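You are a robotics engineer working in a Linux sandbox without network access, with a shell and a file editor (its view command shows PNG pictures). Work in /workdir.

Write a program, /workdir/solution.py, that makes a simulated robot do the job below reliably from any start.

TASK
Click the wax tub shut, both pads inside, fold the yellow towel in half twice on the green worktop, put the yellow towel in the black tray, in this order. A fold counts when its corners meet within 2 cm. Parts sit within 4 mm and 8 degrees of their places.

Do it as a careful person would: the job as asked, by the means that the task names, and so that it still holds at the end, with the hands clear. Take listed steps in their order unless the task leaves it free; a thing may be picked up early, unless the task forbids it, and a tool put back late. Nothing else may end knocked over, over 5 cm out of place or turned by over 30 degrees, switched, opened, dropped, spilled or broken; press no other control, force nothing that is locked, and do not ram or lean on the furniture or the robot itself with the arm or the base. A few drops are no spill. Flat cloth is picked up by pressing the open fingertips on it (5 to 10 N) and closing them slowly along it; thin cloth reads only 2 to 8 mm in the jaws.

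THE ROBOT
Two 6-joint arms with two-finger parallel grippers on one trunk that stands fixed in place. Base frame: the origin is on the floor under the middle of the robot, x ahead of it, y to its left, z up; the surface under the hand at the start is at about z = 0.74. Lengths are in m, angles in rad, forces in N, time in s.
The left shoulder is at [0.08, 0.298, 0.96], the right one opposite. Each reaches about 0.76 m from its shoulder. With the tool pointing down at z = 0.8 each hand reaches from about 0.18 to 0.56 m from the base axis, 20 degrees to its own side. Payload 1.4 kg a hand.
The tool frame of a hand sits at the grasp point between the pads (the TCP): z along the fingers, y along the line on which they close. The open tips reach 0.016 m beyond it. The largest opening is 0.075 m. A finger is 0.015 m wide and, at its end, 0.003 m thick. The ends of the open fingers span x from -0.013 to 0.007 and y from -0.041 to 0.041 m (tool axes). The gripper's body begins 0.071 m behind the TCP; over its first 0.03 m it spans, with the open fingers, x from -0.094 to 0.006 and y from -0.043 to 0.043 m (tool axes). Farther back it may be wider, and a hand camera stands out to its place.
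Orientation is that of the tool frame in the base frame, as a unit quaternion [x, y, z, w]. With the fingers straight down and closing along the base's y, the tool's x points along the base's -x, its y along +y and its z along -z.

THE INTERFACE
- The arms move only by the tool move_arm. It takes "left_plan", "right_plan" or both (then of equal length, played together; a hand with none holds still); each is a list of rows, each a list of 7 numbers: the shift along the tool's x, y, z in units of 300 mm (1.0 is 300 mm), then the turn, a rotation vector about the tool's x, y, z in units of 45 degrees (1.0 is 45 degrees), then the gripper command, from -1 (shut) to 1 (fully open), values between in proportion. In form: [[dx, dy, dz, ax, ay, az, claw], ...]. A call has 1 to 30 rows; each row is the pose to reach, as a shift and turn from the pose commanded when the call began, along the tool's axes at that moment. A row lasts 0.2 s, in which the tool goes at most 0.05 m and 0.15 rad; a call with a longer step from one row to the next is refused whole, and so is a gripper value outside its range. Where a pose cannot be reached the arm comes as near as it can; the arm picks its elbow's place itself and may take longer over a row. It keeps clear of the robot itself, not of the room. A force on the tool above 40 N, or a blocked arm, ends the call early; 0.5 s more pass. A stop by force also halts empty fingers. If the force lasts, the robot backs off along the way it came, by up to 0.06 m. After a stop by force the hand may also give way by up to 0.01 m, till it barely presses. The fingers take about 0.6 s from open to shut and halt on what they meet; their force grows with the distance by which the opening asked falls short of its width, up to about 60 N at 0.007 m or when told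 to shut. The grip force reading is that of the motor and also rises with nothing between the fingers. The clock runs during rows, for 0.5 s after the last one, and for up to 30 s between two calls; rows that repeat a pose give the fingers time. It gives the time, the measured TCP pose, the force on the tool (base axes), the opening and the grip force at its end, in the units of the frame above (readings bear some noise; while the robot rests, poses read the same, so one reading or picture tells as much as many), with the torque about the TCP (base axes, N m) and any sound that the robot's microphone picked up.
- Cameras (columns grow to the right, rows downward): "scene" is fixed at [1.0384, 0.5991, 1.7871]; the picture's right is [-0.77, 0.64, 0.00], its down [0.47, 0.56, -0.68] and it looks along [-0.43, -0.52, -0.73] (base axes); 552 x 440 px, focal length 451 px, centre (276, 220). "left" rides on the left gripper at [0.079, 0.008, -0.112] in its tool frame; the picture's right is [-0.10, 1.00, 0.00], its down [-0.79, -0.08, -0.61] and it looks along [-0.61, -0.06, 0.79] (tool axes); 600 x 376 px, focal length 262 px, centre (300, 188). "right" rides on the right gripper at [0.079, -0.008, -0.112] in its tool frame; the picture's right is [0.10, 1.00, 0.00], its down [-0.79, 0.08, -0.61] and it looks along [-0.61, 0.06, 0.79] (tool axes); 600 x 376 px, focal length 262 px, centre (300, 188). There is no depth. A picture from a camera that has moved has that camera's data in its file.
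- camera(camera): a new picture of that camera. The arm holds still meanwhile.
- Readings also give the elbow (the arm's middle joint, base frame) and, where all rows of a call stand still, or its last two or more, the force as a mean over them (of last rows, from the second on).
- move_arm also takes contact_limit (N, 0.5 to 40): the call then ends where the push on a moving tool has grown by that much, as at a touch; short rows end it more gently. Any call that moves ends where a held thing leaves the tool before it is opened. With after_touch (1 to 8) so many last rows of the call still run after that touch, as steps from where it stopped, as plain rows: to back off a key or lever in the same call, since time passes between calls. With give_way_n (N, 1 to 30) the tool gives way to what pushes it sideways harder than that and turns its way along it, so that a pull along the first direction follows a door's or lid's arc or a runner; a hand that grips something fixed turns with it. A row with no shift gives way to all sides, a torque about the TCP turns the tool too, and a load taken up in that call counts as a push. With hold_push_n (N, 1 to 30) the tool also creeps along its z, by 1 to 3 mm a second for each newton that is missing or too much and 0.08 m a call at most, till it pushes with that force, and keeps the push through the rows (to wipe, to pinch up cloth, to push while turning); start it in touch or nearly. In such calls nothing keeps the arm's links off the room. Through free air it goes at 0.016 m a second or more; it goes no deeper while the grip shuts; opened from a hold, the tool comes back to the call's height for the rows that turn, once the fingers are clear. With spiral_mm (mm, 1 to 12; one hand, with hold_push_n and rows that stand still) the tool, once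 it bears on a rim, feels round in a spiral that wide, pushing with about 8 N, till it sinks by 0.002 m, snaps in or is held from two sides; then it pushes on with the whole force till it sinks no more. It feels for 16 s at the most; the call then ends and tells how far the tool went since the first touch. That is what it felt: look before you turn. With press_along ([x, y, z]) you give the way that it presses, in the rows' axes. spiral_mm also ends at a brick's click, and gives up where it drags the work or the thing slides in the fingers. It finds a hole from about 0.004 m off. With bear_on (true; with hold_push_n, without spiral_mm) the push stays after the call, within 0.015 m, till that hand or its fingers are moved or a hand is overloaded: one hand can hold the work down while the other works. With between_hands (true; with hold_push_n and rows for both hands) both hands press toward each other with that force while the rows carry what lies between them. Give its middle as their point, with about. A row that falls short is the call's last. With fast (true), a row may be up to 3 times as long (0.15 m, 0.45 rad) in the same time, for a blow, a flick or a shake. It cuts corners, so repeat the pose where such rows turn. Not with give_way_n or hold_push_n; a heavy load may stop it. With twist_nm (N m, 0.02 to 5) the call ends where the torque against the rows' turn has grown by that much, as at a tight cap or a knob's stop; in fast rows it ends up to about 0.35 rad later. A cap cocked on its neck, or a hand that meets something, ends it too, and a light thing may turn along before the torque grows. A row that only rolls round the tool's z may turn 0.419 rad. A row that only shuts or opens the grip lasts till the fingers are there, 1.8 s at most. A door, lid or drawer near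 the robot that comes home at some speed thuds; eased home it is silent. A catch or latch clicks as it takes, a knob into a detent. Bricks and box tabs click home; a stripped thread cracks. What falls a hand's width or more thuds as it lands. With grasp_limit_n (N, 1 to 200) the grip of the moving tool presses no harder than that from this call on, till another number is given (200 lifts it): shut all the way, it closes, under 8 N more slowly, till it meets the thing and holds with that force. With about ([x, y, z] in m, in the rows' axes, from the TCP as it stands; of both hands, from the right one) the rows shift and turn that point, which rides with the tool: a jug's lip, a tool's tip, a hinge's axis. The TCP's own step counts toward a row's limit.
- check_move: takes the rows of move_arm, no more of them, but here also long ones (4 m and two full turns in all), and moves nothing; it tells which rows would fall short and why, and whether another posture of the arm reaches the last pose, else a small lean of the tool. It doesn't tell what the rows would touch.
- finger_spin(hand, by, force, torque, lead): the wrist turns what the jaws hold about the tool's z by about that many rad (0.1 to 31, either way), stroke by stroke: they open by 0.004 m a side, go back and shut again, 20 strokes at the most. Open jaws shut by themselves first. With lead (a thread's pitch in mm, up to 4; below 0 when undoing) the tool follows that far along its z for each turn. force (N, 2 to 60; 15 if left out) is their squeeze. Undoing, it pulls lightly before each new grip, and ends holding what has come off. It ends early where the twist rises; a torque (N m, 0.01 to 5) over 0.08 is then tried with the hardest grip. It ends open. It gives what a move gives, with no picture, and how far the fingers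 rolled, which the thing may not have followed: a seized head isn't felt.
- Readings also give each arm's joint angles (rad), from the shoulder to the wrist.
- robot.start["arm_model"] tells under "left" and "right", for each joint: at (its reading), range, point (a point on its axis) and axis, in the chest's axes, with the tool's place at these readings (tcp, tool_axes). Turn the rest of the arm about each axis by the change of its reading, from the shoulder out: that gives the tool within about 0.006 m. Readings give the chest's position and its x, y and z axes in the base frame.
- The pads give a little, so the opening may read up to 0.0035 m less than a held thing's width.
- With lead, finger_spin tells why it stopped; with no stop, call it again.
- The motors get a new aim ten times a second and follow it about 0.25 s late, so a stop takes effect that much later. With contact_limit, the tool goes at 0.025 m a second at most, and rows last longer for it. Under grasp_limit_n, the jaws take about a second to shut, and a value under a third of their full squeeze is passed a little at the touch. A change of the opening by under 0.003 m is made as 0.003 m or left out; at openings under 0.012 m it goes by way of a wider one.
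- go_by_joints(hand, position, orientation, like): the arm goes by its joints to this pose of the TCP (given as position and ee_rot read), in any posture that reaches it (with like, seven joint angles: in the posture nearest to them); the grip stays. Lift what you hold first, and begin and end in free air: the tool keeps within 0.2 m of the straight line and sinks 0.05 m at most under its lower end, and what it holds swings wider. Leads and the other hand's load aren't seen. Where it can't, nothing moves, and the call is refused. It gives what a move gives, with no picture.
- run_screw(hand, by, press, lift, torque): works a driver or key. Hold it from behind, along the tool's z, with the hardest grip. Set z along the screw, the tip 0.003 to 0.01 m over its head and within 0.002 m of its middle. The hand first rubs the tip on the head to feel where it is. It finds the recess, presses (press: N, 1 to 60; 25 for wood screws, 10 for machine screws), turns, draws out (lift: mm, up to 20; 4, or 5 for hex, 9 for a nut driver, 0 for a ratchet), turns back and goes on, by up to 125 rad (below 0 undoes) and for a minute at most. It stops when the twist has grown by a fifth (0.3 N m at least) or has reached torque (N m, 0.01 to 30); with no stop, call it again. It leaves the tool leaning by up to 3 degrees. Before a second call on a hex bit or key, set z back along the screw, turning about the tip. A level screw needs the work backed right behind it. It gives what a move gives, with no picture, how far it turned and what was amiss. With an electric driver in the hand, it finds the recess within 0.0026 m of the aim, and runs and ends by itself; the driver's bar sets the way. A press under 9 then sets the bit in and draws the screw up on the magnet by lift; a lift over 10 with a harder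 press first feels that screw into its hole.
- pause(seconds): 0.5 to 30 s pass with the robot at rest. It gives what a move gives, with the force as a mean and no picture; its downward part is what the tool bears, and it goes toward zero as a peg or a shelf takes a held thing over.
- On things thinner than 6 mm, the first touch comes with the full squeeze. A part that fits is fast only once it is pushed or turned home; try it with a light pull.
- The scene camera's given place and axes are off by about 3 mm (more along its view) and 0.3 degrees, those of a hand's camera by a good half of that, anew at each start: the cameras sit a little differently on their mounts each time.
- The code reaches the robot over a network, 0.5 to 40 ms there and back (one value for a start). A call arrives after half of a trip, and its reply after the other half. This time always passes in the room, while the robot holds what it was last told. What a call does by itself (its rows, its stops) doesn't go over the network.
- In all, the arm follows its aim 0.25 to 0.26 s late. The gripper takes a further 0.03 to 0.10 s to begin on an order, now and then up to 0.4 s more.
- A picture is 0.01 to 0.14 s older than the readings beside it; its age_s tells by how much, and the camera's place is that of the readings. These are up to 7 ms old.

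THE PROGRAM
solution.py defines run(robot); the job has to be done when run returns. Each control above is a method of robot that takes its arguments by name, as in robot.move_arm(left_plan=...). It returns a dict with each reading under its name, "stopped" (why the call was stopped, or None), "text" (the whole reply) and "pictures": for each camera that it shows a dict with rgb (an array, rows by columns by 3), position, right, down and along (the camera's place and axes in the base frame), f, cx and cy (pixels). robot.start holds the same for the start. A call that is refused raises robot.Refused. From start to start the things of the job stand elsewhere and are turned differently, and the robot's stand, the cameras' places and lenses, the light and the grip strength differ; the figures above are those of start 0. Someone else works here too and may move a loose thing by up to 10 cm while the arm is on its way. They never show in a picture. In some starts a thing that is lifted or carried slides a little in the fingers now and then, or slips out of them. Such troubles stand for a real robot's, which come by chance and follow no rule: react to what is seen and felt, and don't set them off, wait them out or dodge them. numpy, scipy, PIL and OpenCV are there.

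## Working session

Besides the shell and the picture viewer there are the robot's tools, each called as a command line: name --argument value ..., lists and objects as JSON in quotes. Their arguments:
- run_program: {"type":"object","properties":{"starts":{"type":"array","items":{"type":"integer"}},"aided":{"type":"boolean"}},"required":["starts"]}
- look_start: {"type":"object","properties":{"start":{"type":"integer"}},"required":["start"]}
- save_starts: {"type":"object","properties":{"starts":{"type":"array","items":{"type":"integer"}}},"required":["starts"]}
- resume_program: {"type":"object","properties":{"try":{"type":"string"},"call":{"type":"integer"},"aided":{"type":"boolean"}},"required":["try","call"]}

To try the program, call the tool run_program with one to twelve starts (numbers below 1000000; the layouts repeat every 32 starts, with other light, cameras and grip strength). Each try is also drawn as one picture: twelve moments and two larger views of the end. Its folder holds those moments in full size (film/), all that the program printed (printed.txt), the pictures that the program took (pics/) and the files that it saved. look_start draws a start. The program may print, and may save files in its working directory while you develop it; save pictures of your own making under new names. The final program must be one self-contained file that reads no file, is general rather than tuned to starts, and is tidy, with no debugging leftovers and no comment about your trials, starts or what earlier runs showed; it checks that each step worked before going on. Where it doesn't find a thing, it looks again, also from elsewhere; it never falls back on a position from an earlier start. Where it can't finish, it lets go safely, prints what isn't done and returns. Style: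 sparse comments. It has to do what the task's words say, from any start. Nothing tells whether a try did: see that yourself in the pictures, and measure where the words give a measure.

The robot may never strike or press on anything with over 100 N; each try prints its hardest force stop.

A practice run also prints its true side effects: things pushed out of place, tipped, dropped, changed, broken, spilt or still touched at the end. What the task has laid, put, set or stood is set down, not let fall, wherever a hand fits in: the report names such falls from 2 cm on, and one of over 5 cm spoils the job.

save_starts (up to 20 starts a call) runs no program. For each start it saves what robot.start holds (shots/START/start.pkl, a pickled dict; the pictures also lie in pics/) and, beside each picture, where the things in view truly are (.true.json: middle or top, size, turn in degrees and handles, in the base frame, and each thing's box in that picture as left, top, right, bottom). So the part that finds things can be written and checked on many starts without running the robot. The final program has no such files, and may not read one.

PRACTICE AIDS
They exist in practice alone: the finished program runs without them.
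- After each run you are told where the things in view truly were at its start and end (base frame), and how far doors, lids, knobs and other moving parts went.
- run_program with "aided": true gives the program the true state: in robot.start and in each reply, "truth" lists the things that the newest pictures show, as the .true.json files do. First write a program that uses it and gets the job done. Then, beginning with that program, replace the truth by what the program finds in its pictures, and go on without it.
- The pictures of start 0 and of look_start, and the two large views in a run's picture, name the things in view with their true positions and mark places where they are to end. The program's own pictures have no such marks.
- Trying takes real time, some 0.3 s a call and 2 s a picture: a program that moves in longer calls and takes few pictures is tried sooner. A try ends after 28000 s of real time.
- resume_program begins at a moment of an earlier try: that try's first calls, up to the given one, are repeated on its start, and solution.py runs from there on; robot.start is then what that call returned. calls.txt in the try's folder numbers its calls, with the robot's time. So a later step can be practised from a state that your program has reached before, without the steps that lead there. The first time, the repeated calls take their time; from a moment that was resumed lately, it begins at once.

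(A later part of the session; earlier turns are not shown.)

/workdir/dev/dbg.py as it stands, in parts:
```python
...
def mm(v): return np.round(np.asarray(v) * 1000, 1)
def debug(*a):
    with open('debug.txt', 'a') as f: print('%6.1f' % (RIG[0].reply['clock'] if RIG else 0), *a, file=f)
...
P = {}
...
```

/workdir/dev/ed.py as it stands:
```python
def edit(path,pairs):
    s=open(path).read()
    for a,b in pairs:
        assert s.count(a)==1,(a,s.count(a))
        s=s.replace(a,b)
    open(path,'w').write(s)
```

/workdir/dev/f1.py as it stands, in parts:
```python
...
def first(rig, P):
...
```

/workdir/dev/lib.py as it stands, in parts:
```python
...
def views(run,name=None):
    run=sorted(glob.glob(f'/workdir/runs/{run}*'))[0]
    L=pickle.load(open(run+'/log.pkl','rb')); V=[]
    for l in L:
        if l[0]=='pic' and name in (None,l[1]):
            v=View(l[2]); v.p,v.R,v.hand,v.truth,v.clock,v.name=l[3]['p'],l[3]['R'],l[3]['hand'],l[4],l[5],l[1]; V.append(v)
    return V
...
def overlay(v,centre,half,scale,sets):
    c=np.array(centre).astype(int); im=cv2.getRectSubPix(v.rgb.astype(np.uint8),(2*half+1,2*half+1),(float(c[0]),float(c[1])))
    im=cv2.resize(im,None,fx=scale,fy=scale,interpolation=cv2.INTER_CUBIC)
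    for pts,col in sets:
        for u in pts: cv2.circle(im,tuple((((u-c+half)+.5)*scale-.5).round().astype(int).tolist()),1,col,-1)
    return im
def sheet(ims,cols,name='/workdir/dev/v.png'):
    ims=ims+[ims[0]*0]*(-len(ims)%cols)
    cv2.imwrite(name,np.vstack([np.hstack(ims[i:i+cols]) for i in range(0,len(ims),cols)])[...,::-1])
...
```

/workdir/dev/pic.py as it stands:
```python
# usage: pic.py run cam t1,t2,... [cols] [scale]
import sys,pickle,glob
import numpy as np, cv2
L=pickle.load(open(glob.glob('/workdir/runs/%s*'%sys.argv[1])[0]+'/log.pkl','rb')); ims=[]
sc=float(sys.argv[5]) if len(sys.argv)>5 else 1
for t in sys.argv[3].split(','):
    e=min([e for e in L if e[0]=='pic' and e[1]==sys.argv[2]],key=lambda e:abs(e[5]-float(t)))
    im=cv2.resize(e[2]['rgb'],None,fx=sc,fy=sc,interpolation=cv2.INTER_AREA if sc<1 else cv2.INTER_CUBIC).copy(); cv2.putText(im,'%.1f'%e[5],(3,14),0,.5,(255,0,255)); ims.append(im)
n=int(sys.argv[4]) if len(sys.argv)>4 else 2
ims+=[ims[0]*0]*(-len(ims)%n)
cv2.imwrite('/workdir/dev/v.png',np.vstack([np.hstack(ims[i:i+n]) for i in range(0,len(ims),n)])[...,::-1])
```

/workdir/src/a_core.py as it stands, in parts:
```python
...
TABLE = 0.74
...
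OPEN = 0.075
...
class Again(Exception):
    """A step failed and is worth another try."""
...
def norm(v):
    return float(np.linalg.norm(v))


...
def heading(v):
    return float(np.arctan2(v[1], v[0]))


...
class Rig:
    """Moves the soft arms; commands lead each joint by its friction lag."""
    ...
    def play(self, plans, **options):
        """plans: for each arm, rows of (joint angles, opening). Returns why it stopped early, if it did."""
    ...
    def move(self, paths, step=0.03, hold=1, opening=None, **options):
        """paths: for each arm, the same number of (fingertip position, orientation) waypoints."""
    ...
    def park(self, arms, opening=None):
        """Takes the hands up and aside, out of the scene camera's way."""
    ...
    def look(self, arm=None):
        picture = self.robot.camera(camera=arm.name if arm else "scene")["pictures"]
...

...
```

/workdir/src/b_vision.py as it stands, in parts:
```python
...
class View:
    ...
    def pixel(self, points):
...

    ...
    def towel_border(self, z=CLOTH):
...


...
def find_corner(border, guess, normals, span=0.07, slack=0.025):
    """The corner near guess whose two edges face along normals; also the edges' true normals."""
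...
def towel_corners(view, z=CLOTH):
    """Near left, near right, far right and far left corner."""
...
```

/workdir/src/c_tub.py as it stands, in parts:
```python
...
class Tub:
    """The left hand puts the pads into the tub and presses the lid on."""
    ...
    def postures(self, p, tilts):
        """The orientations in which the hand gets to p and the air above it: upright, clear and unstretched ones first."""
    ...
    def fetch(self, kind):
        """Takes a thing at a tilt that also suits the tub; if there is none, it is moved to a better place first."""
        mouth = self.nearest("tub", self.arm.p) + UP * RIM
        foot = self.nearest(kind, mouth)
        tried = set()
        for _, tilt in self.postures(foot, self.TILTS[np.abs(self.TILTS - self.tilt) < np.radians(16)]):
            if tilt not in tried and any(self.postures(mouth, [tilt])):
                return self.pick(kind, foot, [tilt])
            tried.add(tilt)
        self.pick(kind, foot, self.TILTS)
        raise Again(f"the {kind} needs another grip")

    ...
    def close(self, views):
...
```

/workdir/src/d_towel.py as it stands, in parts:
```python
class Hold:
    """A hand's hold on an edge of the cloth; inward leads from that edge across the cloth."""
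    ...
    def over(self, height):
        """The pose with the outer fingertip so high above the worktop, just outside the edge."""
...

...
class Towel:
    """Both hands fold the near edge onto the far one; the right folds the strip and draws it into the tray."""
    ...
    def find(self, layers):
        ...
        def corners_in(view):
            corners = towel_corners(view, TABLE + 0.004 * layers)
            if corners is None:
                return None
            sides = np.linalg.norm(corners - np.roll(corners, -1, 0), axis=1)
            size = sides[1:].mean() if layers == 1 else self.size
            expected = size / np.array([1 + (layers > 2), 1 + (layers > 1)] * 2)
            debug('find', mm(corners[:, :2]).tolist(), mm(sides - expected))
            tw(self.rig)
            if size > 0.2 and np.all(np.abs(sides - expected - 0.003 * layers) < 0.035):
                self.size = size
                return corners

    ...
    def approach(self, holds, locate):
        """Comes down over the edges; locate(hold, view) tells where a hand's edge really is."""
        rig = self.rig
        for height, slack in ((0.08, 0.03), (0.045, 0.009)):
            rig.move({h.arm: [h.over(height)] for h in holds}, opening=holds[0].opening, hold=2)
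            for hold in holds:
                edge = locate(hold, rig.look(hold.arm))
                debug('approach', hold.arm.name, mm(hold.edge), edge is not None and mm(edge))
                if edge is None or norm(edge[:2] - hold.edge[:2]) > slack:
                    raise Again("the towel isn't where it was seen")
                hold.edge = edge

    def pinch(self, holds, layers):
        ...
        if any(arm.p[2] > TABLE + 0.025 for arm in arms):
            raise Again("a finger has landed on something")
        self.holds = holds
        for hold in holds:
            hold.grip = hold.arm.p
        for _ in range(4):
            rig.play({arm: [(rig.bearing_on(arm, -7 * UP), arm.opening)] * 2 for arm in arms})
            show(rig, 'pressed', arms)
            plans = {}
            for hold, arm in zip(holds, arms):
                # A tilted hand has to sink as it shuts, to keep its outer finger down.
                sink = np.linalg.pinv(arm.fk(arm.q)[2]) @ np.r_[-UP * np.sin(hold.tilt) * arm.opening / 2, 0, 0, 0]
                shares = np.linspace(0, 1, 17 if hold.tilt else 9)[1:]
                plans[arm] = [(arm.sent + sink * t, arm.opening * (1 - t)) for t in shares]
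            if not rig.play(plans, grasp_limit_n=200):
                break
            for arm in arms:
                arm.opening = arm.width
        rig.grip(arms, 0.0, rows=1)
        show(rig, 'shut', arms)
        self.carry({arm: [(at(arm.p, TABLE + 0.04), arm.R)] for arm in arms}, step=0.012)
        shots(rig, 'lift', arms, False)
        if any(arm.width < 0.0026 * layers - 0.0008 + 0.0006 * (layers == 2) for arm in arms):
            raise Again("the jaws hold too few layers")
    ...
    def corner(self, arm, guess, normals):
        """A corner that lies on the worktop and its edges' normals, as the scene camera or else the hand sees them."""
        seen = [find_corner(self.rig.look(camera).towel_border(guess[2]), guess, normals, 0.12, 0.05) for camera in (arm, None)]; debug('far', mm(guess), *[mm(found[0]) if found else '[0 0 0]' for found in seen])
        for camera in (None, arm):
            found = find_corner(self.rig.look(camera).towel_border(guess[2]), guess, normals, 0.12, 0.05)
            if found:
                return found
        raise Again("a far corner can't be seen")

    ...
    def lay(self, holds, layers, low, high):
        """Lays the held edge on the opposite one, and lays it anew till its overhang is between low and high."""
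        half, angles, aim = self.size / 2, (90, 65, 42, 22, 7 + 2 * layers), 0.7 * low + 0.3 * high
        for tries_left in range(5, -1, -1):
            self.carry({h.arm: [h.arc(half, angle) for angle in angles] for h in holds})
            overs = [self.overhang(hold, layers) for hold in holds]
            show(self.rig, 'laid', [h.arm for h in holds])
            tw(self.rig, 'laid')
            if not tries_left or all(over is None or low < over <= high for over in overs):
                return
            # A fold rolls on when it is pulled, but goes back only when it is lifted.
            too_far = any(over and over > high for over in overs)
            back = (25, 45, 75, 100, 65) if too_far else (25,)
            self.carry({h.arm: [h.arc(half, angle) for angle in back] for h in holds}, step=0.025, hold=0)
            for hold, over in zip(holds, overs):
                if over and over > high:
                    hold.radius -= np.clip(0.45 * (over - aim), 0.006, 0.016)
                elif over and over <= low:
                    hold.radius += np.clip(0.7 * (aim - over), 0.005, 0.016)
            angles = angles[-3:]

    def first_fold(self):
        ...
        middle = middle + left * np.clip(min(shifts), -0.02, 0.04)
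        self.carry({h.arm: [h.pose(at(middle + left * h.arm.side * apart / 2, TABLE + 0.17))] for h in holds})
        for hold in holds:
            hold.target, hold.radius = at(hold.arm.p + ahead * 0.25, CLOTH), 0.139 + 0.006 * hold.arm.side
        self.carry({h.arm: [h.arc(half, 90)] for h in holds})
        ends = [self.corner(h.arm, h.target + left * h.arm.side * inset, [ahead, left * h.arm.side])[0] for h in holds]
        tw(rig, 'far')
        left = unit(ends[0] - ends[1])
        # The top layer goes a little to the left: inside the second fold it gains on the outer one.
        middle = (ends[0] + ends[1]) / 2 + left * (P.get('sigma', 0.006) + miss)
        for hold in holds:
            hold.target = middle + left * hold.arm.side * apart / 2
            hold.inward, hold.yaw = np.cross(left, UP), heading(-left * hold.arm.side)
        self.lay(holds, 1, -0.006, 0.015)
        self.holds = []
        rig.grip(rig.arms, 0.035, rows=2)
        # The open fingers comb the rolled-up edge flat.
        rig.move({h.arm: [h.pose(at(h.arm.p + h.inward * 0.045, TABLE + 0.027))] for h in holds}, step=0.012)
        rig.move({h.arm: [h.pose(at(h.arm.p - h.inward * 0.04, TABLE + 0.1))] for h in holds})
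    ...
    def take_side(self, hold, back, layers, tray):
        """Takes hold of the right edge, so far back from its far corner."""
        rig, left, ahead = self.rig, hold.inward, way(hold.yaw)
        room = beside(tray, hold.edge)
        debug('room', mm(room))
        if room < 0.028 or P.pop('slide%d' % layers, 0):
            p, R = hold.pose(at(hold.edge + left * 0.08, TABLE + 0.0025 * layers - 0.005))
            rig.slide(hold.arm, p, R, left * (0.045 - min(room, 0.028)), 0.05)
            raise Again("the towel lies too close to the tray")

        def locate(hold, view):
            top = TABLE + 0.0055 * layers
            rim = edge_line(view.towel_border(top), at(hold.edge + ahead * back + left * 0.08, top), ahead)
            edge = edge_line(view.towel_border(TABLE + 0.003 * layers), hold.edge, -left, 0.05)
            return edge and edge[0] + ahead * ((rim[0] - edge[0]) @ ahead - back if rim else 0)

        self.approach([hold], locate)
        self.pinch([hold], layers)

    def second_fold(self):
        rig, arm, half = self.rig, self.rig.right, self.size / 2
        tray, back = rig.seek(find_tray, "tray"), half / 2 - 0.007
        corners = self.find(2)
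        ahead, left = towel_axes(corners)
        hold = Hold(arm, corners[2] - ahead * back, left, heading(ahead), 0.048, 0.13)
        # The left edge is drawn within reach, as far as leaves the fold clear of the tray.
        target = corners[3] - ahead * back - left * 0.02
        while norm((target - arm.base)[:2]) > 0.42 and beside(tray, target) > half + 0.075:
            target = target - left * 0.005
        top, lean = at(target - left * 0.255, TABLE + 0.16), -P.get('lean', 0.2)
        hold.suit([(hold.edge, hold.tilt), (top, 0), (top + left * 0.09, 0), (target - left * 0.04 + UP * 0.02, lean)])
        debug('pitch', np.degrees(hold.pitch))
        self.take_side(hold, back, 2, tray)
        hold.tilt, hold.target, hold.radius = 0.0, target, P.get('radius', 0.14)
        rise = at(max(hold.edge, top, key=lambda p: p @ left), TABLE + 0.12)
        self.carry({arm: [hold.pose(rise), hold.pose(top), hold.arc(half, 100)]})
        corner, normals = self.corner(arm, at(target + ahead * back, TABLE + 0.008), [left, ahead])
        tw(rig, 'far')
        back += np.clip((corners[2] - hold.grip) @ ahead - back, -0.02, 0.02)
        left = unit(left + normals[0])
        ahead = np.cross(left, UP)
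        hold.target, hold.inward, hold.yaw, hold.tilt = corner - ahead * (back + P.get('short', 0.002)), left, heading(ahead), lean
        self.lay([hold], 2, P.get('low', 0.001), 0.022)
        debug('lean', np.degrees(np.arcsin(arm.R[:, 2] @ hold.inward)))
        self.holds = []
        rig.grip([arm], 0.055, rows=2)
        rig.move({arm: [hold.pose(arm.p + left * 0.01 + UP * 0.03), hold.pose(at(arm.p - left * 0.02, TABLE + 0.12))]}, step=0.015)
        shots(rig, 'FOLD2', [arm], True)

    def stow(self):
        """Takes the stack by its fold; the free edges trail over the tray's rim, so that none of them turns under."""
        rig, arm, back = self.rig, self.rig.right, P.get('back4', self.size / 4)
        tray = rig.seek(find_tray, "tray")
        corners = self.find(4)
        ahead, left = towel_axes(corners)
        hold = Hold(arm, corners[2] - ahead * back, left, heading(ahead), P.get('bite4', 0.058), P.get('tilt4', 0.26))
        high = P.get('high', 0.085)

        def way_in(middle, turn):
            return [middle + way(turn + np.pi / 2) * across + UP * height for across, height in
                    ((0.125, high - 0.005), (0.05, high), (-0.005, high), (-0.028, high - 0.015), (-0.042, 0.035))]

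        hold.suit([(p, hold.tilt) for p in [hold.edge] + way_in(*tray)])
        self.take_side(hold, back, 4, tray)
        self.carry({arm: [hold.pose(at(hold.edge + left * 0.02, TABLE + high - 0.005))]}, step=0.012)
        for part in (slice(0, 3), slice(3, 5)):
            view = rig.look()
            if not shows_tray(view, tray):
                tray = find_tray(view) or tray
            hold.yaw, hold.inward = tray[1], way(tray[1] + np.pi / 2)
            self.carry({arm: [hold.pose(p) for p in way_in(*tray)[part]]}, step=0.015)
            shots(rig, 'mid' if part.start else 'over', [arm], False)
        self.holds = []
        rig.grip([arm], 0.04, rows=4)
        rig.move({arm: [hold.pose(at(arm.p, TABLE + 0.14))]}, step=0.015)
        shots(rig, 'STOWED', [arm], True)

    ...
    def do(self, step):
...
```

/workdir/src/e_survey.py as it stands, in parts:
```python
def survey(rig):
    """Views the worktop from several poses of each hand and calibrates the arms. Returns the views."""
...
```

```bash
cd /workdir; cat > dev/c.sh <<'E'
python3 /workdir/dev/cr.py $1 | grep -v VARIANT | sed 's/ top 0[.0-9]*//; s/ D@\[[^]]*\]//; s/ lean-[0-9]*//'; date
E
sh dev/c.sh 058
```

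```text
== 058_start160
   FOLD1 max 10 A-D [-3 5 11] B-C [ 2 10 7] w3.8/3.2 l5@145 r2@133
   FOLD2 max 12 A[-1 4 5] B[ 0 5 11] C[-3 -7 18] pitch0 w6.1 r7@140
  STOWED max 12 A[0 1 6] B[ 4 4 11] C[ 4 -8 17] w12.4
== 058_start161
   153.8 AGAIN the towel has slipped
   FOLD1 max 13 A-D [-5 5 5] B-C [ 1 13 10] w3.8/2.9 l-1@145 r-1@133
   FOLD2 max 18 A[-4 4 5] B[-11 14 4] C[-9 3 17] pitch12 w7.4 r8@140
  STOWED max 15 A[-2 -1 5] B[-4 11 7] C[ 0 -3 18] w11.6
== 058_start162
   62.9 AGAIN the pad needs another grip
   FOLD1 max  9 A-D [-5 -1 8] B-C [-3 9 12] w4.6/3.8 l0@145 r5@133
   FOLD2 max 13 A[-5 0 5] B[-8 10 9] C[-7 0 17] pitch0 w7.6 r7@140
  STOWED max 13 A[-1 -3 5] B[2 8 9] C[ 4 -5 17] w15.1
== 058_start163
   57.1 AGAIN the pad needs another grip
   FOLD1 max 15 A-D [-4 2 5] B-C [ 4 14 14] w4.2/2.6 l2@145 r6@133
   FOLD2 max 13 A[-4 0 5] B[-9 5 8] C[-7 -8 23] pitch0 w7.5 r8@140
  STOWED max 14 A[-3 0 5] B[1 6 8] C[ 1 -8 19] w13.0
== 058_start164
   59.2 AGAIN the pad needs another grip
   FOLD1 max 17 A-D [ 1 2 10] B-C [ 7 16 9] w3.9/3.4 l1@145 r-3@133
   FOLD2 max 16 A[2 2 6] B[-8 8 5] C[-14 2 18] pitch0 w6.5 r11@140
  STOWED max 12 A[1 3 5] B[-3 11 8] C[-2 -1 18] w11.1
== 058_start165
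   92.3 AGAIN the lid needs another grip
   FOLD1 max 18 A-D [-5 6 9] B-C [ 6 17 8] w3.8/3.6 l0@145 r17@133 l-1@145 r4@126
   FOLD2 max 12 A[-5 5 4] B[-1 12 6] C[-6 6 18] pitch8 w6.2 r12@140
   213.9 AGAIN the towel isn't where it was seen
   220.3 AGAIN the towel isn't where it was seen
   226.8 AGAIN the towel isn't where it was seen
   233.2 AGAIN the towel isn't where it was seen
   PRINTED Not done: laying the towel in the tray (the towel isn't where it was seen).
== 058_start166
   62.5 AGAIN the pad needs another grip
   174.2 AGAIN the towel has slipped
   FOLD1 max  9 A-D [-3 4 5] B-C [-1 9 11] w2.3/3.2 l-22@145 r-3@133 l-1@161 r-1@133
   FOLD2 max 28 A[-4 3 4] B[-19 20 3] C[-12 6 16] pitch4 w8.1 r0@140 r0@145 r9@150
  STOWED max 25 A[-3 3 5] B[-4 21 5] C[ 6 -2 16] w12.8
== 058_start167
   30.1 AGAIN the pad needs another grip
   FOLD1 max 16 A-D [-4 3 6] B-C [ 3 16 13] w5.1/4.4 l-1@145 r-5@133
   FOLD2 max 12 A[-5 3 4] B[5 1 4] C[ 2 -7 20] pitch0 w7.5 r2@140
  STOWED max 18 A[-2 2 5] B[9 1 4] C[ 11 -10 17] w13.1
== 058_start168
   53.8 AGAIN the pad has moved
   FOLD1 max  9 A-D [ 0 -1 6] B-C [-6 7 12] w4.3/3.8 l3@145 r7@133
   FOLD2 max 18 A[ 0 -2 6] B[-14 9 9] C[-10 -5 18] pitch0 w6.7 r6@140
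  STOWED max 18 A[1 1 6] B[-10 15 8] C[-4 -2 17] w13.2
== 058_start169
   55.7 AGAIN the pad needs another grip
   FOLD1 max 15 A-D [-4 -1 6] B-C [ 4 14 10] w3.5/3.7 l6@145 r-3@133
   FOLD2 max 11 A[-4 1 5] B[ 1 4 10] C[ 0 -7 19] pitch12 w6.5 r13@140
  STOWED max 12 A[-1 -1 5] B[6 2 9] C[ 8 -9 16] w11.0
== 058_start170
   83.3 AGAIN the lid is out of reach
   152.1 AGAIN the lid doesn't snap on
   FOLD1 max 13 A-D [-6 2 7] B-C [ 0 13 11] w3.8/3.8 l3@145 r-3@133
   FOLD2 max 14 A[-6 3 5] B[-4 5 10] C[-5 -9 19] pitch0 w6.5 r6@140
  STOWED max 15 A[-2 -2 5] B[3 2 9] C[ 5 -13 18] w13.5
== 058_start171
   FOLD1 max 11 A-D [-4 5 10] B-C [ 3 11 7] w4.1/3.1 l5@145 r0@133
   FOLD2 max 12 A[-3 5 5] B[-2 8 10] C[-5 -4 18] pitch0 w6.1 r7@140
  STOWED max 13 A[3 0 5] B[ 7 5 10] C[ 5 -8 18] w13.7
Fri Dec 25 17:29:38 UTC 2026
```

```bash
cd /workdir; sed -n '/MARK stow/,$p' runs/058_start165/debug.txt | cut -c1-200 | head -14; echo; sed -n '/MARK first/,/MARK stow/p' runs/058_start166/debug.txt | cut -c1-190; python3 dev/pic.py 058_start165 right 213,213.9 2
```

```text
 207.5 MARK stow 197
 210.5 find [[336.9, 40.7], [329.0, -141.1], [546.1, -122.7], [515.8, 60.8]] [ 2.6 38.6  6.6  0.7]
 210.5    TOWEL  [[498, 50, 747], [502, 57, 749], [497, 51, 761], [503, 45, 743]] 0.775 0.26
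 210.5 room 92.1
 213.9 approach right [ 456.6 -128.2  756. ] [ 427.  -132.8  756. ]
 213.9 AGAIN the towel isn't where it was seen
 216.9 find [[336.8, 40.7], [329.0, -141.1], [546.1, -122.7], [515.8, 60.8]] [ 2.6 38.6  6.6  0.8]
 216.9    TOWEL  [[498, 50, 747], [502, 57, 749], [497, 51, 761], [503, 45, 743]] 0.775 0.26
 216.9 room 92.1
 220.3 approach right [ 456.6 -128.2  756. ] [ 426.7 -132.6  756. ]
 220.3 AGAIN the towel isn't where it was seen
 223.3 find [[336.9, 40.8], [329.0, -141.1], [546.2, -122.8], [515.8, 60.8]] [ 2.7 38.5  6.7  0.7]
 223.3    TOWEL  [[498, 50, 747], [502, 57, 749], [497, 51, 761], [503, 45, 743]] 0.775 0.26
 223.3 room 91.0

 136.3 MARK first_fold 133
 138.1 find [[376.6, 93.7], [420.9, -248.1], [778.4, -206.1], [729.3, 150.4]] [-14.4   1.    0.8  -1.8]
 138.1    TOWEL  [[381, 100, 744], [426, -240, 743], [781, -196, 745], [731, 156, 744]] 0.757 0.98
 142.0 approach left [378.6  78.8 744. ] [378.7  80.8 744. ]
 142.0 approach right [ 418.9 -233.2  744. ] [ 424.4 -233.6  744. ]
 143.4 approach left [378.7  80.8 744. ] [378.9  80.  744. ]
 143.4 approach right [ 424.4 -233.6  744. ] [ 424.3 -233.3  744. ]
 150.3 pressed | l tip [391.5  81.3 744.1] F [ 1.3 -1.   9.8] w 35.7 g 0 | r tip [ 431.5 -232.8  737.7] F [ 0.8 -0.5  9.2] w 36.0 g 0
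 157.3 STOP stopped in row 4 (right hand): the held thing left the tool; the commanded pose is now the measured one
 158.2 pressed | l tip [396.5  81.9 743.7] F [ 1.1 -1.8 10.8] w 16.5 g 0 | r tip [ 436.1 -231.9  737.1] F [ 0.1 -0.1  8.6] w 17.4 g 4
 161.5 STOP stopped in row 5 (right hand): the held thing left the tool; the commanded pose is now the measured one
 163.4 STOP stopped in row 2 (left hand): the held thing left the tool; the commanded pose is now the measured one
 163.4 pressed | l tip [400.   83.5 743.4] F [ 0.4 -0.2  3.6] w 5.8 g 7 | r tip [ 436.  -233.1  738. ] F [-0.9  0.   3.5] w 6.4 g 0
 172.6 shut | l tip [400.6  83.8 743.9] F [-0.5  0.3  1. ] w 4.1 g 59 | r tip [ 436.5 -233.5  738.6] F [-0.6  0.5  1.1] w 0.0 g 45
 174.2 AGAIN the towel has slipped
 183.4 find [[365.9, 96.2], [416.7, -257.0], [766.8, -211.1], [720.1, 148.7]] [-1.2 -4.9  4.8  0.1]
 183.4    TOWEL  [[371, 101, 745], [420, -245, 743], [770, -202, 745], [722, 154, 744]] 0.747 0.99
 187.5 approach left [367.9  81.3 744. ] [367.8  83.2 744. ]
 187.5 approach right [ 414.7 -242.1  744. ] [ 419.8 -240.1  744. ]
 188.9 approach left [367.8  83.2 744. ] [368.   81.9 744. ]
 188.9 approach right [ 419.8 -240.1  744. ] [ 419.5 -241.   744. ]
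 195.0 pressed | l tip [377.4  84.9 744.8] F [-0.3 -1.   9.2] w 35.4 g 0 | r tip [ 426.2 -239.7  737.4] F [ 0.2  0.  10. ] w 36.0 g 0
 197.2 STOP stopped in row 4 (right hand): the held thing left the tool; the commanded pose is now the measured one
 198.1 pressed | l tip [381.5  85.3 744.2] F [ 1.8 -1.4 11.8] w 17.4 g 2 | r tip [ 431.1 -238.4  737.1] F [ 0.3  0.7 10. ] w 17.1 g 3
 205.0 STOP stopped in row 5 (left hand): the held thing left the tool; the commanded pose is now the measured one
 206.0 pressed | l tip [385.3  86.2 743.9] F [-0.3 -0.9 10. ] w 5.8 g 2 | r tip [ 433.9 -237.9  737. ] F [1.4 0.  8.8] w 6.7 g 2
 210.2 shut | l tip [385.5  86.2 744.7] F [-1.6  0.3  3.8] w 2.3 g 58 | r tip [ 435.3 -237.6  737.4] F [-0.3  0.   4.4] w 3.2 g 58
 211.8 lift | l tip [384.9  86.4 776.5] F [-0.7 -0.7 -2.6] w 2.3 g 58 | r tip [ 435.7 -237.4  777.6] F [ 0.5  0.  -1.4] w 3.2 g 58
 211.8    TOWEL lift [[388, 98, 781], [436, -241, 781], [761, -205, 745], [720, 151, 744]] 0.787 0.96
 211.8 shifts [23.]
 215.9 far [516.2 142.4 744. ] [526.6 124.5 744. ] [528.1 125.5 744. ]
 215.9 far [ 563.2 -215.2  744. ] [ 558.8 -235.9  744. ] [ 554.7 -235.3  744. ]
 215.9    TOWEL far [[345, 113, 886], [382, -226, 872], [558, -226, 745], [531, 131, 744]] 0.886 0.6
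 219.6 overhang left [-22, 'h'] radius 145.0
 219.6 overhang right [-3, 'h'] radius 133.0
 219.6 laid | l tip [493.3 113.2 758.8] F [-6.   2.7  0.7] w 2.3 g 58 | r tip [ 501.7 -213.7  756.8] F [-4.4 -0.4  2.1] w 3.2 g 58
 219.6    TOWEL laid [[495, 126, 764], [502, -218, 761], [558, -226, 745], [529, 130, 744]] 0.772 0.52
 223.2 overhang left [-1, 'h'] radius 160.6
 223.2 overhang right [-1, 'h'] radius 133.0
 223.2 laid | l tip [504.3 113.  759.8] F [-6.   1.2  0.6] w 2.3 g 58 | r tip [ 501.9 -214.8  755.6] F [-3.8 -1.   1.1] w 3.2 g 58
 223.2    TOWEL laid [[506, 125, 765], [502, -219, 759], [558, -226, 745], [529, 130, 744]] 0.771 0.52
 227.8 FOLD1 | l tip [506.  116.1 839.2] F [ 4.8 -2.1 -0.5] w 35.1 g 0 | r tip [ 504.4 -213.1  839.8] F [3.5 0.9 0.1] w 35.4 g 0
 227.8    TOWEL FOLD1 [[527, 134, 748], [557, -217, 756], [558, -226, 745], [530, 130, 743]] 0.756 0.52
 227.8 MARK second_fold 203
 231.6 find [[352.2, 111.9], [373.5, -250.5], [556.0, -231.4], [529.9, 132.7]] [ 5.1  4.5  7.1 -0.1]
 231.6    TOWEL  [[527, 134, 748], [557, -217, 756], [558, -226, 745], [530, 130, 743]] 0.756 0.52
 231.6 pitch 4.0
 231.6 room 39.6
 234.5 approach right [ 473.7 -236.8  748. ] [ 470.6 -235.5  748. ]
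 235.9 approach right [ 470.6 -235.5  748. ] [ 471.3 -234.9  748. ]
 240.8 pressed | r tip [ 465.9 -215.8  738.2] F [1.1 0.2 7.9] w 54.2 g 0
 245.9 shut | r tip [ 464.  -207.7  742.4] F [-0.6  0.1  5.6] w 8.7 g 42
 247.5 lift | r tip [ 461.3 -207.3  775.8] F [-0.6  1.3 -1.8] w 8.1 g 38
 247.5    TOWEL lift [[530, 117, 748], [540, -230, 786], [538, -237, 779], [534, 114, 744]] 0.801 0.48
 250.5 far [539.6 -17.  748. ] [545.1  -9.9 748. ] [550.3 -12.3 748. ]
 250.5    TOWEL far [[546, -9, 748], [547, -236, 886], [549, -243, 876], [551, -12, 744]] 0.901 0.33
 254.2 overhang right [0, 'h'] radius 140.0
 254.2 laid | r tip [461.4 -62.7 764.4] F [-0.1 -0.9  1.3] w 7.8 g 36
 254.2    TOWEL laid [[546, -9, 748], [542, -50, 792], [541, -79, 787], [551, -12, 744]] 0.793 0.26
 257.7 overhang right [0, 'h'] radius 145.0
 257.7 laid | r tip [458.  -58.3 760.9] F [-2.2 -2.   1.6] w 7.8 g 36
 257.7    TOWEL laid [[546, -9, 748], [538, -43, 792], [537, -76, 786], [550, -12, 744]] 0.792 0.26
 261.2 overhang right [9, 'h'] radius 150.1
 261.2 laid | r tip [459.7 -54.3 766.3] F [0.7 0.2 1.2] w 7.8 g 36
 261.2    TOWEL laid [[546, -9, 748], [541, -42, 793], [542, -66, 784], [550, -12, 744]] 0.793 0.25
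 261.2 lean -11.475144438751363
 264.9 FOLD2 | r tip [461.7 -73.  857.2] F [-0.3  0.5 -1.9] w 55.1 g 0
 264.9    TOWEL FOLD2 [[546, -9, 748], [531, 8, 747], [538, -6, 760], [550, -12, 744]] 0.787 0.26
 264.9 MARK stow 234
```

View /workdir/dev/v.png

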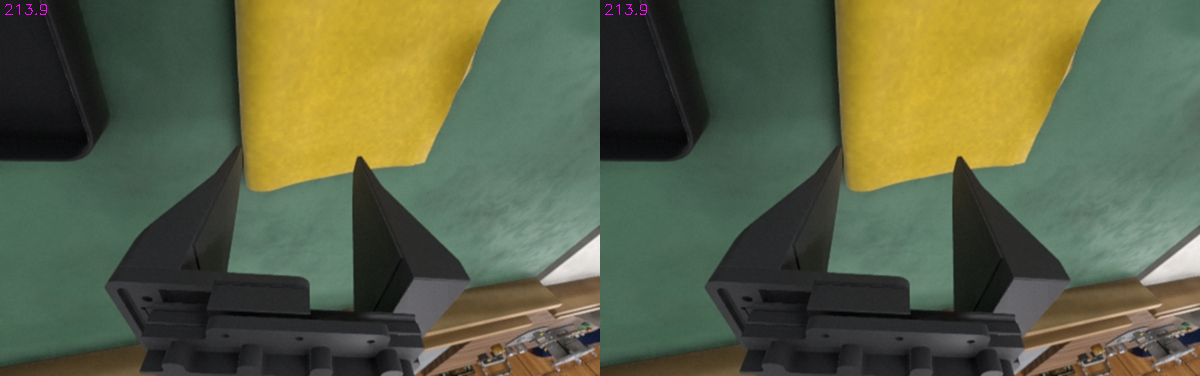

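```bash
cd /workdir; cat > dev/t1.py <<'E'
exec(open('/workdir/dev/lib.py').read())
ims=[]
for run,t in (('058_start165',210.5),('039_start155',84.5),('058_start160',None)):
    V=views(run,'scene'); 
    if t is None:
        import re; t=float(re.findall(r'(\S+) find',open('/workdir/runs/%s/debug.txt'%run).read())[-1])
    v=min(V,key=lambda v:abs(v.clock-t))
    z=TABLE+.016; pl,out=v.towel_border(z); C=towel_corners(v,z)
    ims.append(overlay(v,v.pixel(C.mean(0)),55,4,[(v.pixel(pl),(255,0,0)),(v.pixel(C),(0,0,255))]))
sheet(ims,3)
E
python3 dev/t1.py
```

```text
(no output)
```

View /workdir/dev/v.png

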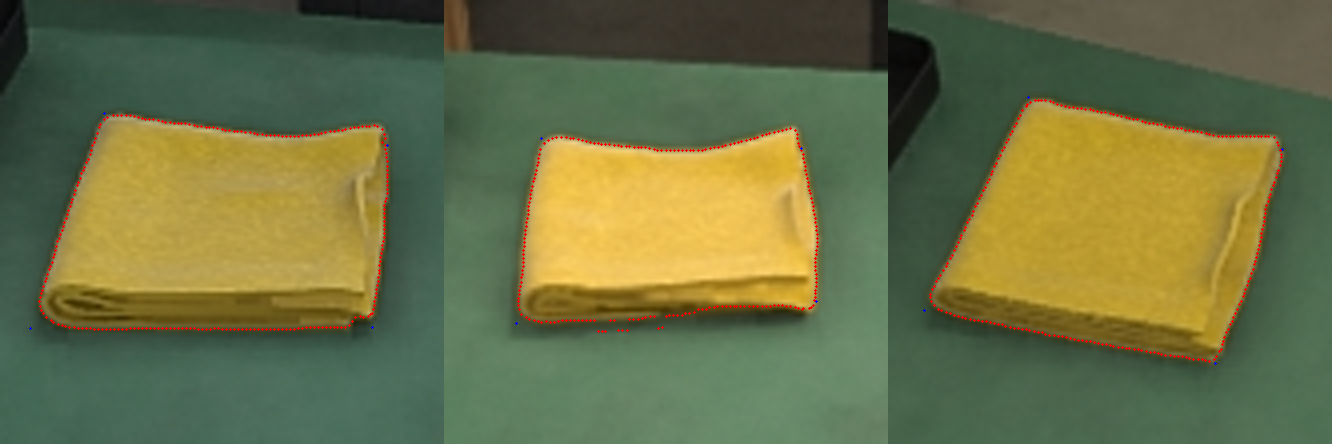

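```bash
cd /workdir; sed -n '/MARK first/,/AGAIN/p' runs/058_start161/debug.txt | cut -c1-170 | tail -9; echo; awk '$1>70 && $1<200' runs/058_start170/debug.txt | grep -v held | cut -c1-170
```

```text
 117.0 approach left [343.7 147.4 744. ] [343.3 146.5 744. ]
 117.0 approach right [ 396.1 -161.8  744. ] [ 396.3 -161.9  744. ]
 123.0 pressed | l tip [351.7 150.7 744.7] F [ 0.1 -0.4  9.1] w 36.0 g 0 | r tip [ 405.1 -160.4  739.7] F [ 0.8  0.5 10.4] w 36.0 g 0
 126.6 STOP stopped in row 7 (left hand): the held thing left the tool; the commanded pose is now the measured one
 127.5 pressed | l tip [353.3 152.7 744.5] F [ 1.3 -0.7 10.3] w 4.9 g 8 | r tip [ 408.4 -161.   740.5] F [ 0.7 -0.2  9.1] w 8.5 g 13
 130.1 STOP stopped in row 2 (left hand): the held thing left the tool; the commanded pose is now the measured one
 131.1 pressed | l tip [353.2 152.8 744.5] F [ 1.4 -0.7 10.1] w 4.9 g 8 | r tip [ 408.3 -163.1  739.5] F [-0.4  0.3  9.1] w 6.0 g 0
 152.3 shut | l tip [354.  152.9 744.6] F [-0.5 -0.6  4.1] w 3.6 g 54 | r tip [ 409.  -164.8  740.4] F [0.3 0.6 4.5] w 1.6 g 0
 153.8 AGAIN the towel has slipped

  74.3 align3 [ 1.7 -2.   4.2] TRUE [260. 135. 740.] tilt 0
  75.8 align4 [-2.3  1.6 -1.8] TRUE [260. 135. 740.] tilt 0
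  79.7 entered | l tip [254.8 136.8 807.4] F [0.  0.1 2.9] w 44.6 g 22
  83.3 inspect [256.5 135.1 737.4] 0.93 TRUE [259. 135. 740.] tilt 0 65.0 0.97 [[0.769, 0.785, 0], [0.785, 0.801, 0]]
  83.3 AGAIN the lid is out of reach
  88.6 inspect [256.9 134.7 738.1] 0.98 TRUE [259. 135. 740.] tilt 0 65.0 0.96 [[0.785, 0.801, 0]]
  93.1 pick lid [204.9 366.5 736.9] [204.3 367.  738.9] 0.87 TRUE [209. 361. 740.] tilt 0 tilt -0.2617993877991494
  94.5 pick lid [204.3 367.  738.9] [204.3 367.1 739. ] 0.89 TRUE [209. 361. 740.] tilt 0 tilt -0.2617993877991494
  96.1 floor 4.8 | l tip [200.6 364.6 745.2] F [ 0.8 -1.8 12.7] w 74.2 g 0
  97.3 settled [ 1.  -0.3 -0.9] | l tip [205.3 366.7 748.8] F [-0.3 -1.  -2.6] w 74.5 g 0
 103.8 align [255.  138.9 738.8] [255.6 138.4 738.8] 0.68 TRUE [259. 135. 740.] tilt 0 tilt -0.2617993877991494
 105.4 align2 [254.2 139.  738.8] 0.18 TRUE [259. 135. 740.] tilt 0
 111.3 align3 [ 2.  -2.1  5.9] TRUE [259. 135. 740.] tilt 0
 112.9 align4 [-0.8  0.6  0. ] TRUE [259. 135. 740.] tilt 0
 117.8 entered | l tip [256.4 136.3 809.4] F [-1.9  1.7  8.2] w 58.3 g 43
 119.6 align [254.4 137.8 738.8] [254.5 137.7 738.8] 0.71 TRUE [259. 136. 740.] tilt 0 tilt -0.2617993877991494
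 121.5 align2 [256.  141.  738.8] 0.2 TRUE [259. 136. 740.] tilt 0
 127.0 align3 [ 2.2 -1.6  5.6] TRUE [259. 136. 740.] tilt 0
 128.6 align4 [-4.1  2.5  2. ] TRUE [256. 137. 739.] tilt 5
 134.6 entered | l tip [255.2 140.2 813. ] F [-0.1  1.1 11.5] w 58.1 g 43
 136.4 align [250.6 139.1 739. ] [251.1 138.7 739. ] 0.76 TRUE [256. 137. 740.] tilt 0 tilt -0.2617993877991494
 138.3 align2 [247.8 141.9 739. ] 0.2 TRUE [256. 137. 740.] tilt 0
 146.1 align3 [ 1.5 -1.1  4.5] TRUE [256. 137. 740.] tilt 0
 147.4 align4 [-1.3  1.7 -0.6] TRUE [256. 137. 740.] tilt 0
 152.1 entered | l tip [252.4 137.6 809. ] F [0.3 0.4 8.3] w 58.1 g 42
 152.1 AGAIN the lid doesn't snap on
 162.8 inspect [253.7 137.  737.7] 0.96 TRUE [256. 137. 740.] tilt 0 65.0 0.98 [[0.785, 0.801, 0]]
 166.9 pick lid [370.4 323.3 736.3] [371.1 324.8 736.7] 0.97 TRUE [371. 321. 740.] tilt 0 tilt 0.0
 168.3 pick lid [371.1 324.8 736.7] [370.5 325.1 737. ] 0.98 TRUE [371. 321. 740.] tilt 0 tilt 0.0
 169.9 floor 3.6 | l tip [366.8 324.4 740.7] F [-0.1  0.1  8.8] w 74.8 g 0
 173.3 settled [ 0.7 -0.3  0.5] | l tip [371.3 324.9 745.6] F [ 1.7  0.5 -1.1] w 75.1 g 0
 179.8 align [252.6 139.4 738.2] [253.6 139.  738.1] 0.71 TRUE [256. 137. 740.] tilt 0 tilt 0.0
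 181.5 align2 [251.8 136.2 738.2] 0.35 TRUE [256. 137. 740.] tilt 0
 185.9 align3 [ 2.6 -2.   5.3] TRUE [256. 137. 740.] tilt 0
 187.5 align4 [-3.1  2.1 -4.6] TRUE [253. 138. 740.] tilt 0
 191.3 entered | l tip [253.7 136.  801.8] F [-1.   0.2  1.8] w 58.3 g 41
 192.3 press 8 | l tip [252.7 137.  800.3] F [0.2 0.2 8.8] w 58.3 g 41
 193.2 TEXT ['heard: snap']
 193.2 press 14 | l tip [251.9 137.6 798.8] F [ 0.2 -0.2 15.7] w 58.3 g 41
 196.6 shut [-2.5 -1.3 53.5] 0.9231033692628612 TRUE [254. 137. 792.] tilt 0 TRUE [254. 137. 740.] tilt 0
 196.6 MARK first_fold 191
 199.2 find [[309.5, 94.8], [319.0, -246.0], [677.5, -239.7], [665.4, 116.2]] [-16.1   1.5  -0.9  -0.6]
 199.2    TOWEL  [[315, 97, 744], [327, -246, 743], [684, -236, 745], [669, 119, 744]] 0.757 0.98
```

```bash
cd /workdir; python3 - <<'E'
exec(open('dev/ed.py').read())
edit('src/d_towel.py',[
('''            plans = {}
            for hold, arm in zip(holds, arms):
''','''            # The jaws take no step under 3 mm without opening first.
            plans, steps = {}, min(16 if holds[0].tilt else 8, int(min(arm.opening for arm in arms) / 0.0033))
            for hold, arm in zip(holds, arms):
'''),
('''                shares = np.linspace(0, 1, 17 if hold.tilt else 9)[1:]
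                plans[arm] = [(arm.sent + sink * t, arm.opening * (1 - t)) for t in shares]
            if not rig.play(plans, grasp_limit_n=200):
''','''                plans[arm] = [(arm.sent + sink * t, arm.opening * (1 - t)) for t in np.arange(1, steps + 1) / steps]
            if not rig.play(plans, grasp_limit_n=200) or any(arm.width < 0.012 for arm in arms):
'''),
('''        for height, slack in ((0.08, 0.03), (0.045, 0.009)):
            rig.move({h.arm: [h.over(height)] for h in holds}, opening=holds[0].opening, hold=2)
            for hold in holds:
                edge = locate(hold, rig.look(hold.arm))
                debug('approach', hold.arm.name, mm(hold.edge), edge is not None and mm(edge))
                if edge is None or norm(edge[:2] - hold.edge[:2]) > slack:
                    raise Again("the towel isn't where it was seen")
                hold.edge = edge
''','''        for height in (0.08, 0.045, 0.045, 0.045):
            rig.move({h.arm: [h.over(height)] for h in holds}, opening=holds[0].opening, hold=2)
            shifts = []
            for hold in holds:
                edge = locate(hold, rig.look(hold.arm))
                debug('approach', hold.arm.name, mm(hold.edge), edge is not None and mm(edge))
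                if edge is None or norm(edge[:2] - hold.edge[:2]) > 0.04:
                    raise Again("the towel isn't where it was seen")
                shifts.append(norm(edge[:2] - hold.edge[:2]))
                hold.edge = edge
            if height < 0.05 and max(shifts) < 0.009:
                return
        raise Again("the towel's edge can't be made out")
'''),
("np.abs(sides - expected - 0.003 * layers) < 0.035","np.abs(sides - expected - 0.004 * layers) < 0.032 + 0.002 * layers"),
("hold = Hold(arm, corners[2] - ahead * back, left, heading(ahead), P.get('bite4'","hold = Hold(arm, (corners[1] + corners[2]) / 2, left, heading(ahead), P.get('bite4'"),
('''        # The top layer goes a little to the left: inside the second fold it gains on the outer one.
        middle = (ends[0] + ends[1]) / 2 + left * (P.get('sigma', 0.006) + miss)
''','''        # The top layer's right corner is to fall a little short: inside the second fold it gains on the outer one.
        slack = np.clip(self.size - norm(corners[0] - corners[1]), 0, 0.016)
        middle = (ends[0] + ends[1]) / 2 + left * (0.012 - 0.45 * slack + miss)
'''),
("            angles = angles[-3:]\n","            angles, low = angles[-3:], min(low, -0.003)\n"),
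])
E
cat > dev/lidstat.py <<'E'
import glob,re,sys
for d in sorted(sum([glob.glob('/workdir/runs/%s*'%a) for a in sys.argv[1].split(',')],[])):
    t=open(d+'/debug.txt').read(); out=[]
    for seg in re.split(r'settled',t)[1:]:
        k=re.search(r'held (\w+)',seg); al=re.findall(r' align \[(\S+ +\S+) .* tilt (\S+)\n',seg)
        if k and al and (len(al)>1): out.append('%s at %s tilt %.0f x%d'%(k[1],al[0][0],float(al[0][1])*57.3,len(al)))
    if out: print(d.split('/')[-1],out)
E
python3 dev/lidstat.py 036,038,058; grep -h 'tilt -0' runs/0{36,38,58}_*/debug.txt | grep ' align ' | awk '{print $3,$4,$NF}' | sort | uniq | head -30
```

```text
036_start138 ['lid at 257.  139.3 tilt -10 x3']
038_start150 ['lid at 309.4 514.6 tilt 0 x2']
058_start170 ['lid at 255.  138.9 tilt -15 x3']
[250.6 139.1 -0.2617993877991494
[254.4 137.8 -0.2617993877991494
[255. 138.9 -0.2617993877991494
[255.6 137.6 -0.17453292519943295
[256. 138. -0.17453292519943295
[257. 139.3 -0.17453292519943295
```

```bash
cd /workdir; python3 - <<'E'
exec(open('dev/ed.py').read())
edit('src/c_tub.py',[
('''        for _, tilt in self.postures(foot, self.TILTS[np.abs(self.TILTS - self.tilt) < np.radians(16)]):
''','''        suiting = (np.abs(self.TILTS - self.tilt) < np.radians(16)) & (self.TILTS >= min(self.tilt, -0.1))
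        for _, tilt in self.postures(foot, self.TILTS[suiting]):
''')])
edit('src/d_towel.py',[
("        seen = [find_corner(self.rig.look(camera).towel_border(guess[2]), guess, normals, 0.12, 0.05) for camera in (arm, None)]; debug('far', mm(guess), *[mm(found[0]) if found else '[0 0 0]' for found in seen])\n",""),
(" or P.pop('slide%d' % layers, 0)",""),
("-P.get('lean', 0.2)","-0.2"),
("P.get('radius', 0.14)","0.14"),
("P.get('short', 0.004)" if 0 else "P.get('short', 0.002)","0.002"),
("P.get('low', 0.001)","0.001"),
("P.get('back4', self.size / 4)","self.size / 4"),
("P.get('bite4', 0.058), P.get('tilt4', 0.26)","0.058, 0.26"),
("        high = P.get('high', 0.085)\n",""),
("((0.125, high - 0.005), (0.05, high), (-0.005, high), (-0.028, high - 0.015), (-0.042, 0.035))","((0.125, 0.08), (0.05, 0.085), (-0.005, 0.085), (-0.028, 0.07), (-0.042, 0.035))"),
("TABLE + high - 0.005","TABLE + 0.08"),
])
E
grep -n 'P\.' src/[a-e]*.py; cat > src/g_final.py <<'E'


def run(robot):
    rig = Rig(robot)
    tub, towel = Tub(rig), Towel(rig)
    steps = [("shutting the tub on both pads", lambda: tub.close(survey(rig))),
             ("the first fold", lambda: towel.do(towel.first_fold)),
             ("the second fold", lambda: towel.do(towel.second_fold)),
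             ("laying the towel in the tray", lambda: towel.do(towel.stow))]
    try:
        while steps:
            steps[0][1]()
            steps.pop(0)
    except (Trouble, Again, robot.Refused) as trouble:
        print(f"Not done: {', '.join(name for name, _ in steps)} ({trouble}).")
        for release in (tub.set_down if tub.carried else towel.let_go, lambda: rig.park(rig.arms, OPEN)):
            with suppress(Trouble, Again, robot.Refused):
                release()
E
sed -n '/def stow/,$p' src/d_towel.py
```

```text
    def stow(self):
        """Takes the stack by its fold; the free edges trail over the tray's rim, so that none of them turns under."""
        rig, arm, back = self.rig, self.rig.right, self.size / 4
        tray = rig.seek(find_tray, "tray")
        corners = self.find(4)
        ahead, left = towel_axes(corners)
        hold = Hold(arm, (corners[1] + corners[2]) / 2, left, heading(ahead), 0.058, 0.26)

        def way_in(middle, turn):
            return [middle + way(turn + np.pi / 2) * across + UP * height for across, height in
                    ((0.125, 0.08), (0.05, 0.085), (-0.005, 0.085), (-0.028, 0.07), (-0.042, 0.035))]

        hold.suit([(p, hold.tilt) for p in [hold.edge] + way_in(*tray)])
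        self.take_side(hold, back, 4, tray)
        self.carry({arm: [hold.pose(at(hold.edge + left * 0.02, TABLE + 0.08))]}, step=0.012)
        for part in (slice(0, 3), slice(3, 5)):
            view = rig.look()
            if not shows_tray(view, tray):
                tray = find_tray(view) or tray
            hold.yaw, hold.inward = tray[1], way(tray[1] + np.pi / 2)
            self.carry({arm: [hold.pose(p) for p in way_in(*tray)[part]]}, step=0.015)
            shots(rig, 'mid' if part.start else 'over', [arm], False)
        self.holds = []
        rig.grip([arm], 0.04, rows=4)
        rig.move({arm: [hold.pose(at(arm.p, TABLE + 0.14))]}, step=0.015)
        shots(rig, 'STOWED', [arm], True)

    def is_stowed(self):
        rig = self.rig
        middle, turn = rig.seek(find_tray, "tray")
        view = rig.look()
        v, u = np.nonzero(view.towel_mask())
        places = (view.place(np.c_[u, v], TABLE + 0.025) - middle) @ np.array([way(turn), way(turn + np.pi / 2)]).T
        debug('stowed', len(places) and mm(np.percentile(places, [1, 99], axis=0)).tolist())
        return len(places) > 300 and np.mean(np.abs(places).max(1) < TRAY / 2) > 0.97

    def do(self, step):
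        for tries_left in (3, 2, 1, 0):
            try:
                return step()
            except Again as again:
                debug('AGAIN', again)
                self.let_go()
                if not tries_left:
                    raise Trouble(again) from again
```

```bash
cd /workdir && ls && cat mk.sh && wc -l src/*.py && cat src/g_final.py && cat src/f_main.py
```

```text
__pycache__
dev
mk.sh
pics
runs
shots
solution.py
src
start0
#!/bin/sh
cd /workdir; cat src/a_core.py src/b_vision.py dev/dbg.py "$@" > solution.py; python3 -m py_compile solution.py; date
  322 src/a_core.py
  395 src/b_vision.py
  314 src/c_tub.py
  308 src/d_towel.py
   26 src/e_survey.py
   25 src/f_main.py
   18 src/g_final.py
 1408 total


def run(robot):
    rig = Rig(robot)
    tub, towel = Tub(rig), Towel(rig)
    steps = [("shutting the tub on both pads", lambda: tub.close(survey(rig))),
             ("the first fold", lambda: towel.do(towel.first_fold)),
             ("the second fold", lambda: towel.do(towel.second_fold)),
             ("laying the towel in the tray", lambda: towel.do(towel.stow))]
    try:
        while steps:
            steps[0][1]()
            steps.pop(0)
    except (Trouble, Again, robot.Refused) as trouble:
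        print(f"Not done: {', '.join(name for name, _ in steps)} ({trouble}).")
        for release in (tub.set_down if tub.carried else towel.let_go, lambda: rig.park(rig.arms, OPEN)):
            with suppress(Trouble, Again, robot.Refused):
                release()


def run(robot):
    robot = Counted(robot)
    rig = Rig(robot)
    P.update(variant(robot))
    tub, towel = Tub(rig), Towel(rig)
    left = ["shutting the tub on both pads", "the first fold", "the second fold", "laying the towel in the tray"]
    try:
        views = survey(rig)
        rig.park([rig.right])
        if not P.get('notub'): tub.close(views)
        left.pop(0)
        for step in (towel.first_fold, towel.second_fold, towel.stow):
            mark(rig, step.__name__, size=towel.size)
            towel.do(step)
            if step == towel.stow and not towel.is_stowed():
                raise Trouble("the towel doesn't lie inside the tray")
            left.pop(0)
    except (Trouble, Again, robot.Refused) as trouble:
        print(f"Not done: {', '.join(left)} ({trouble}).")
        for release in (tub.set_down if tub.carried else towel.let_go, lambda: rig.park(rig.arms, OPEN)):
            with suppress(Trouble, Again, robot.Refused):
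                release()
    save()
```

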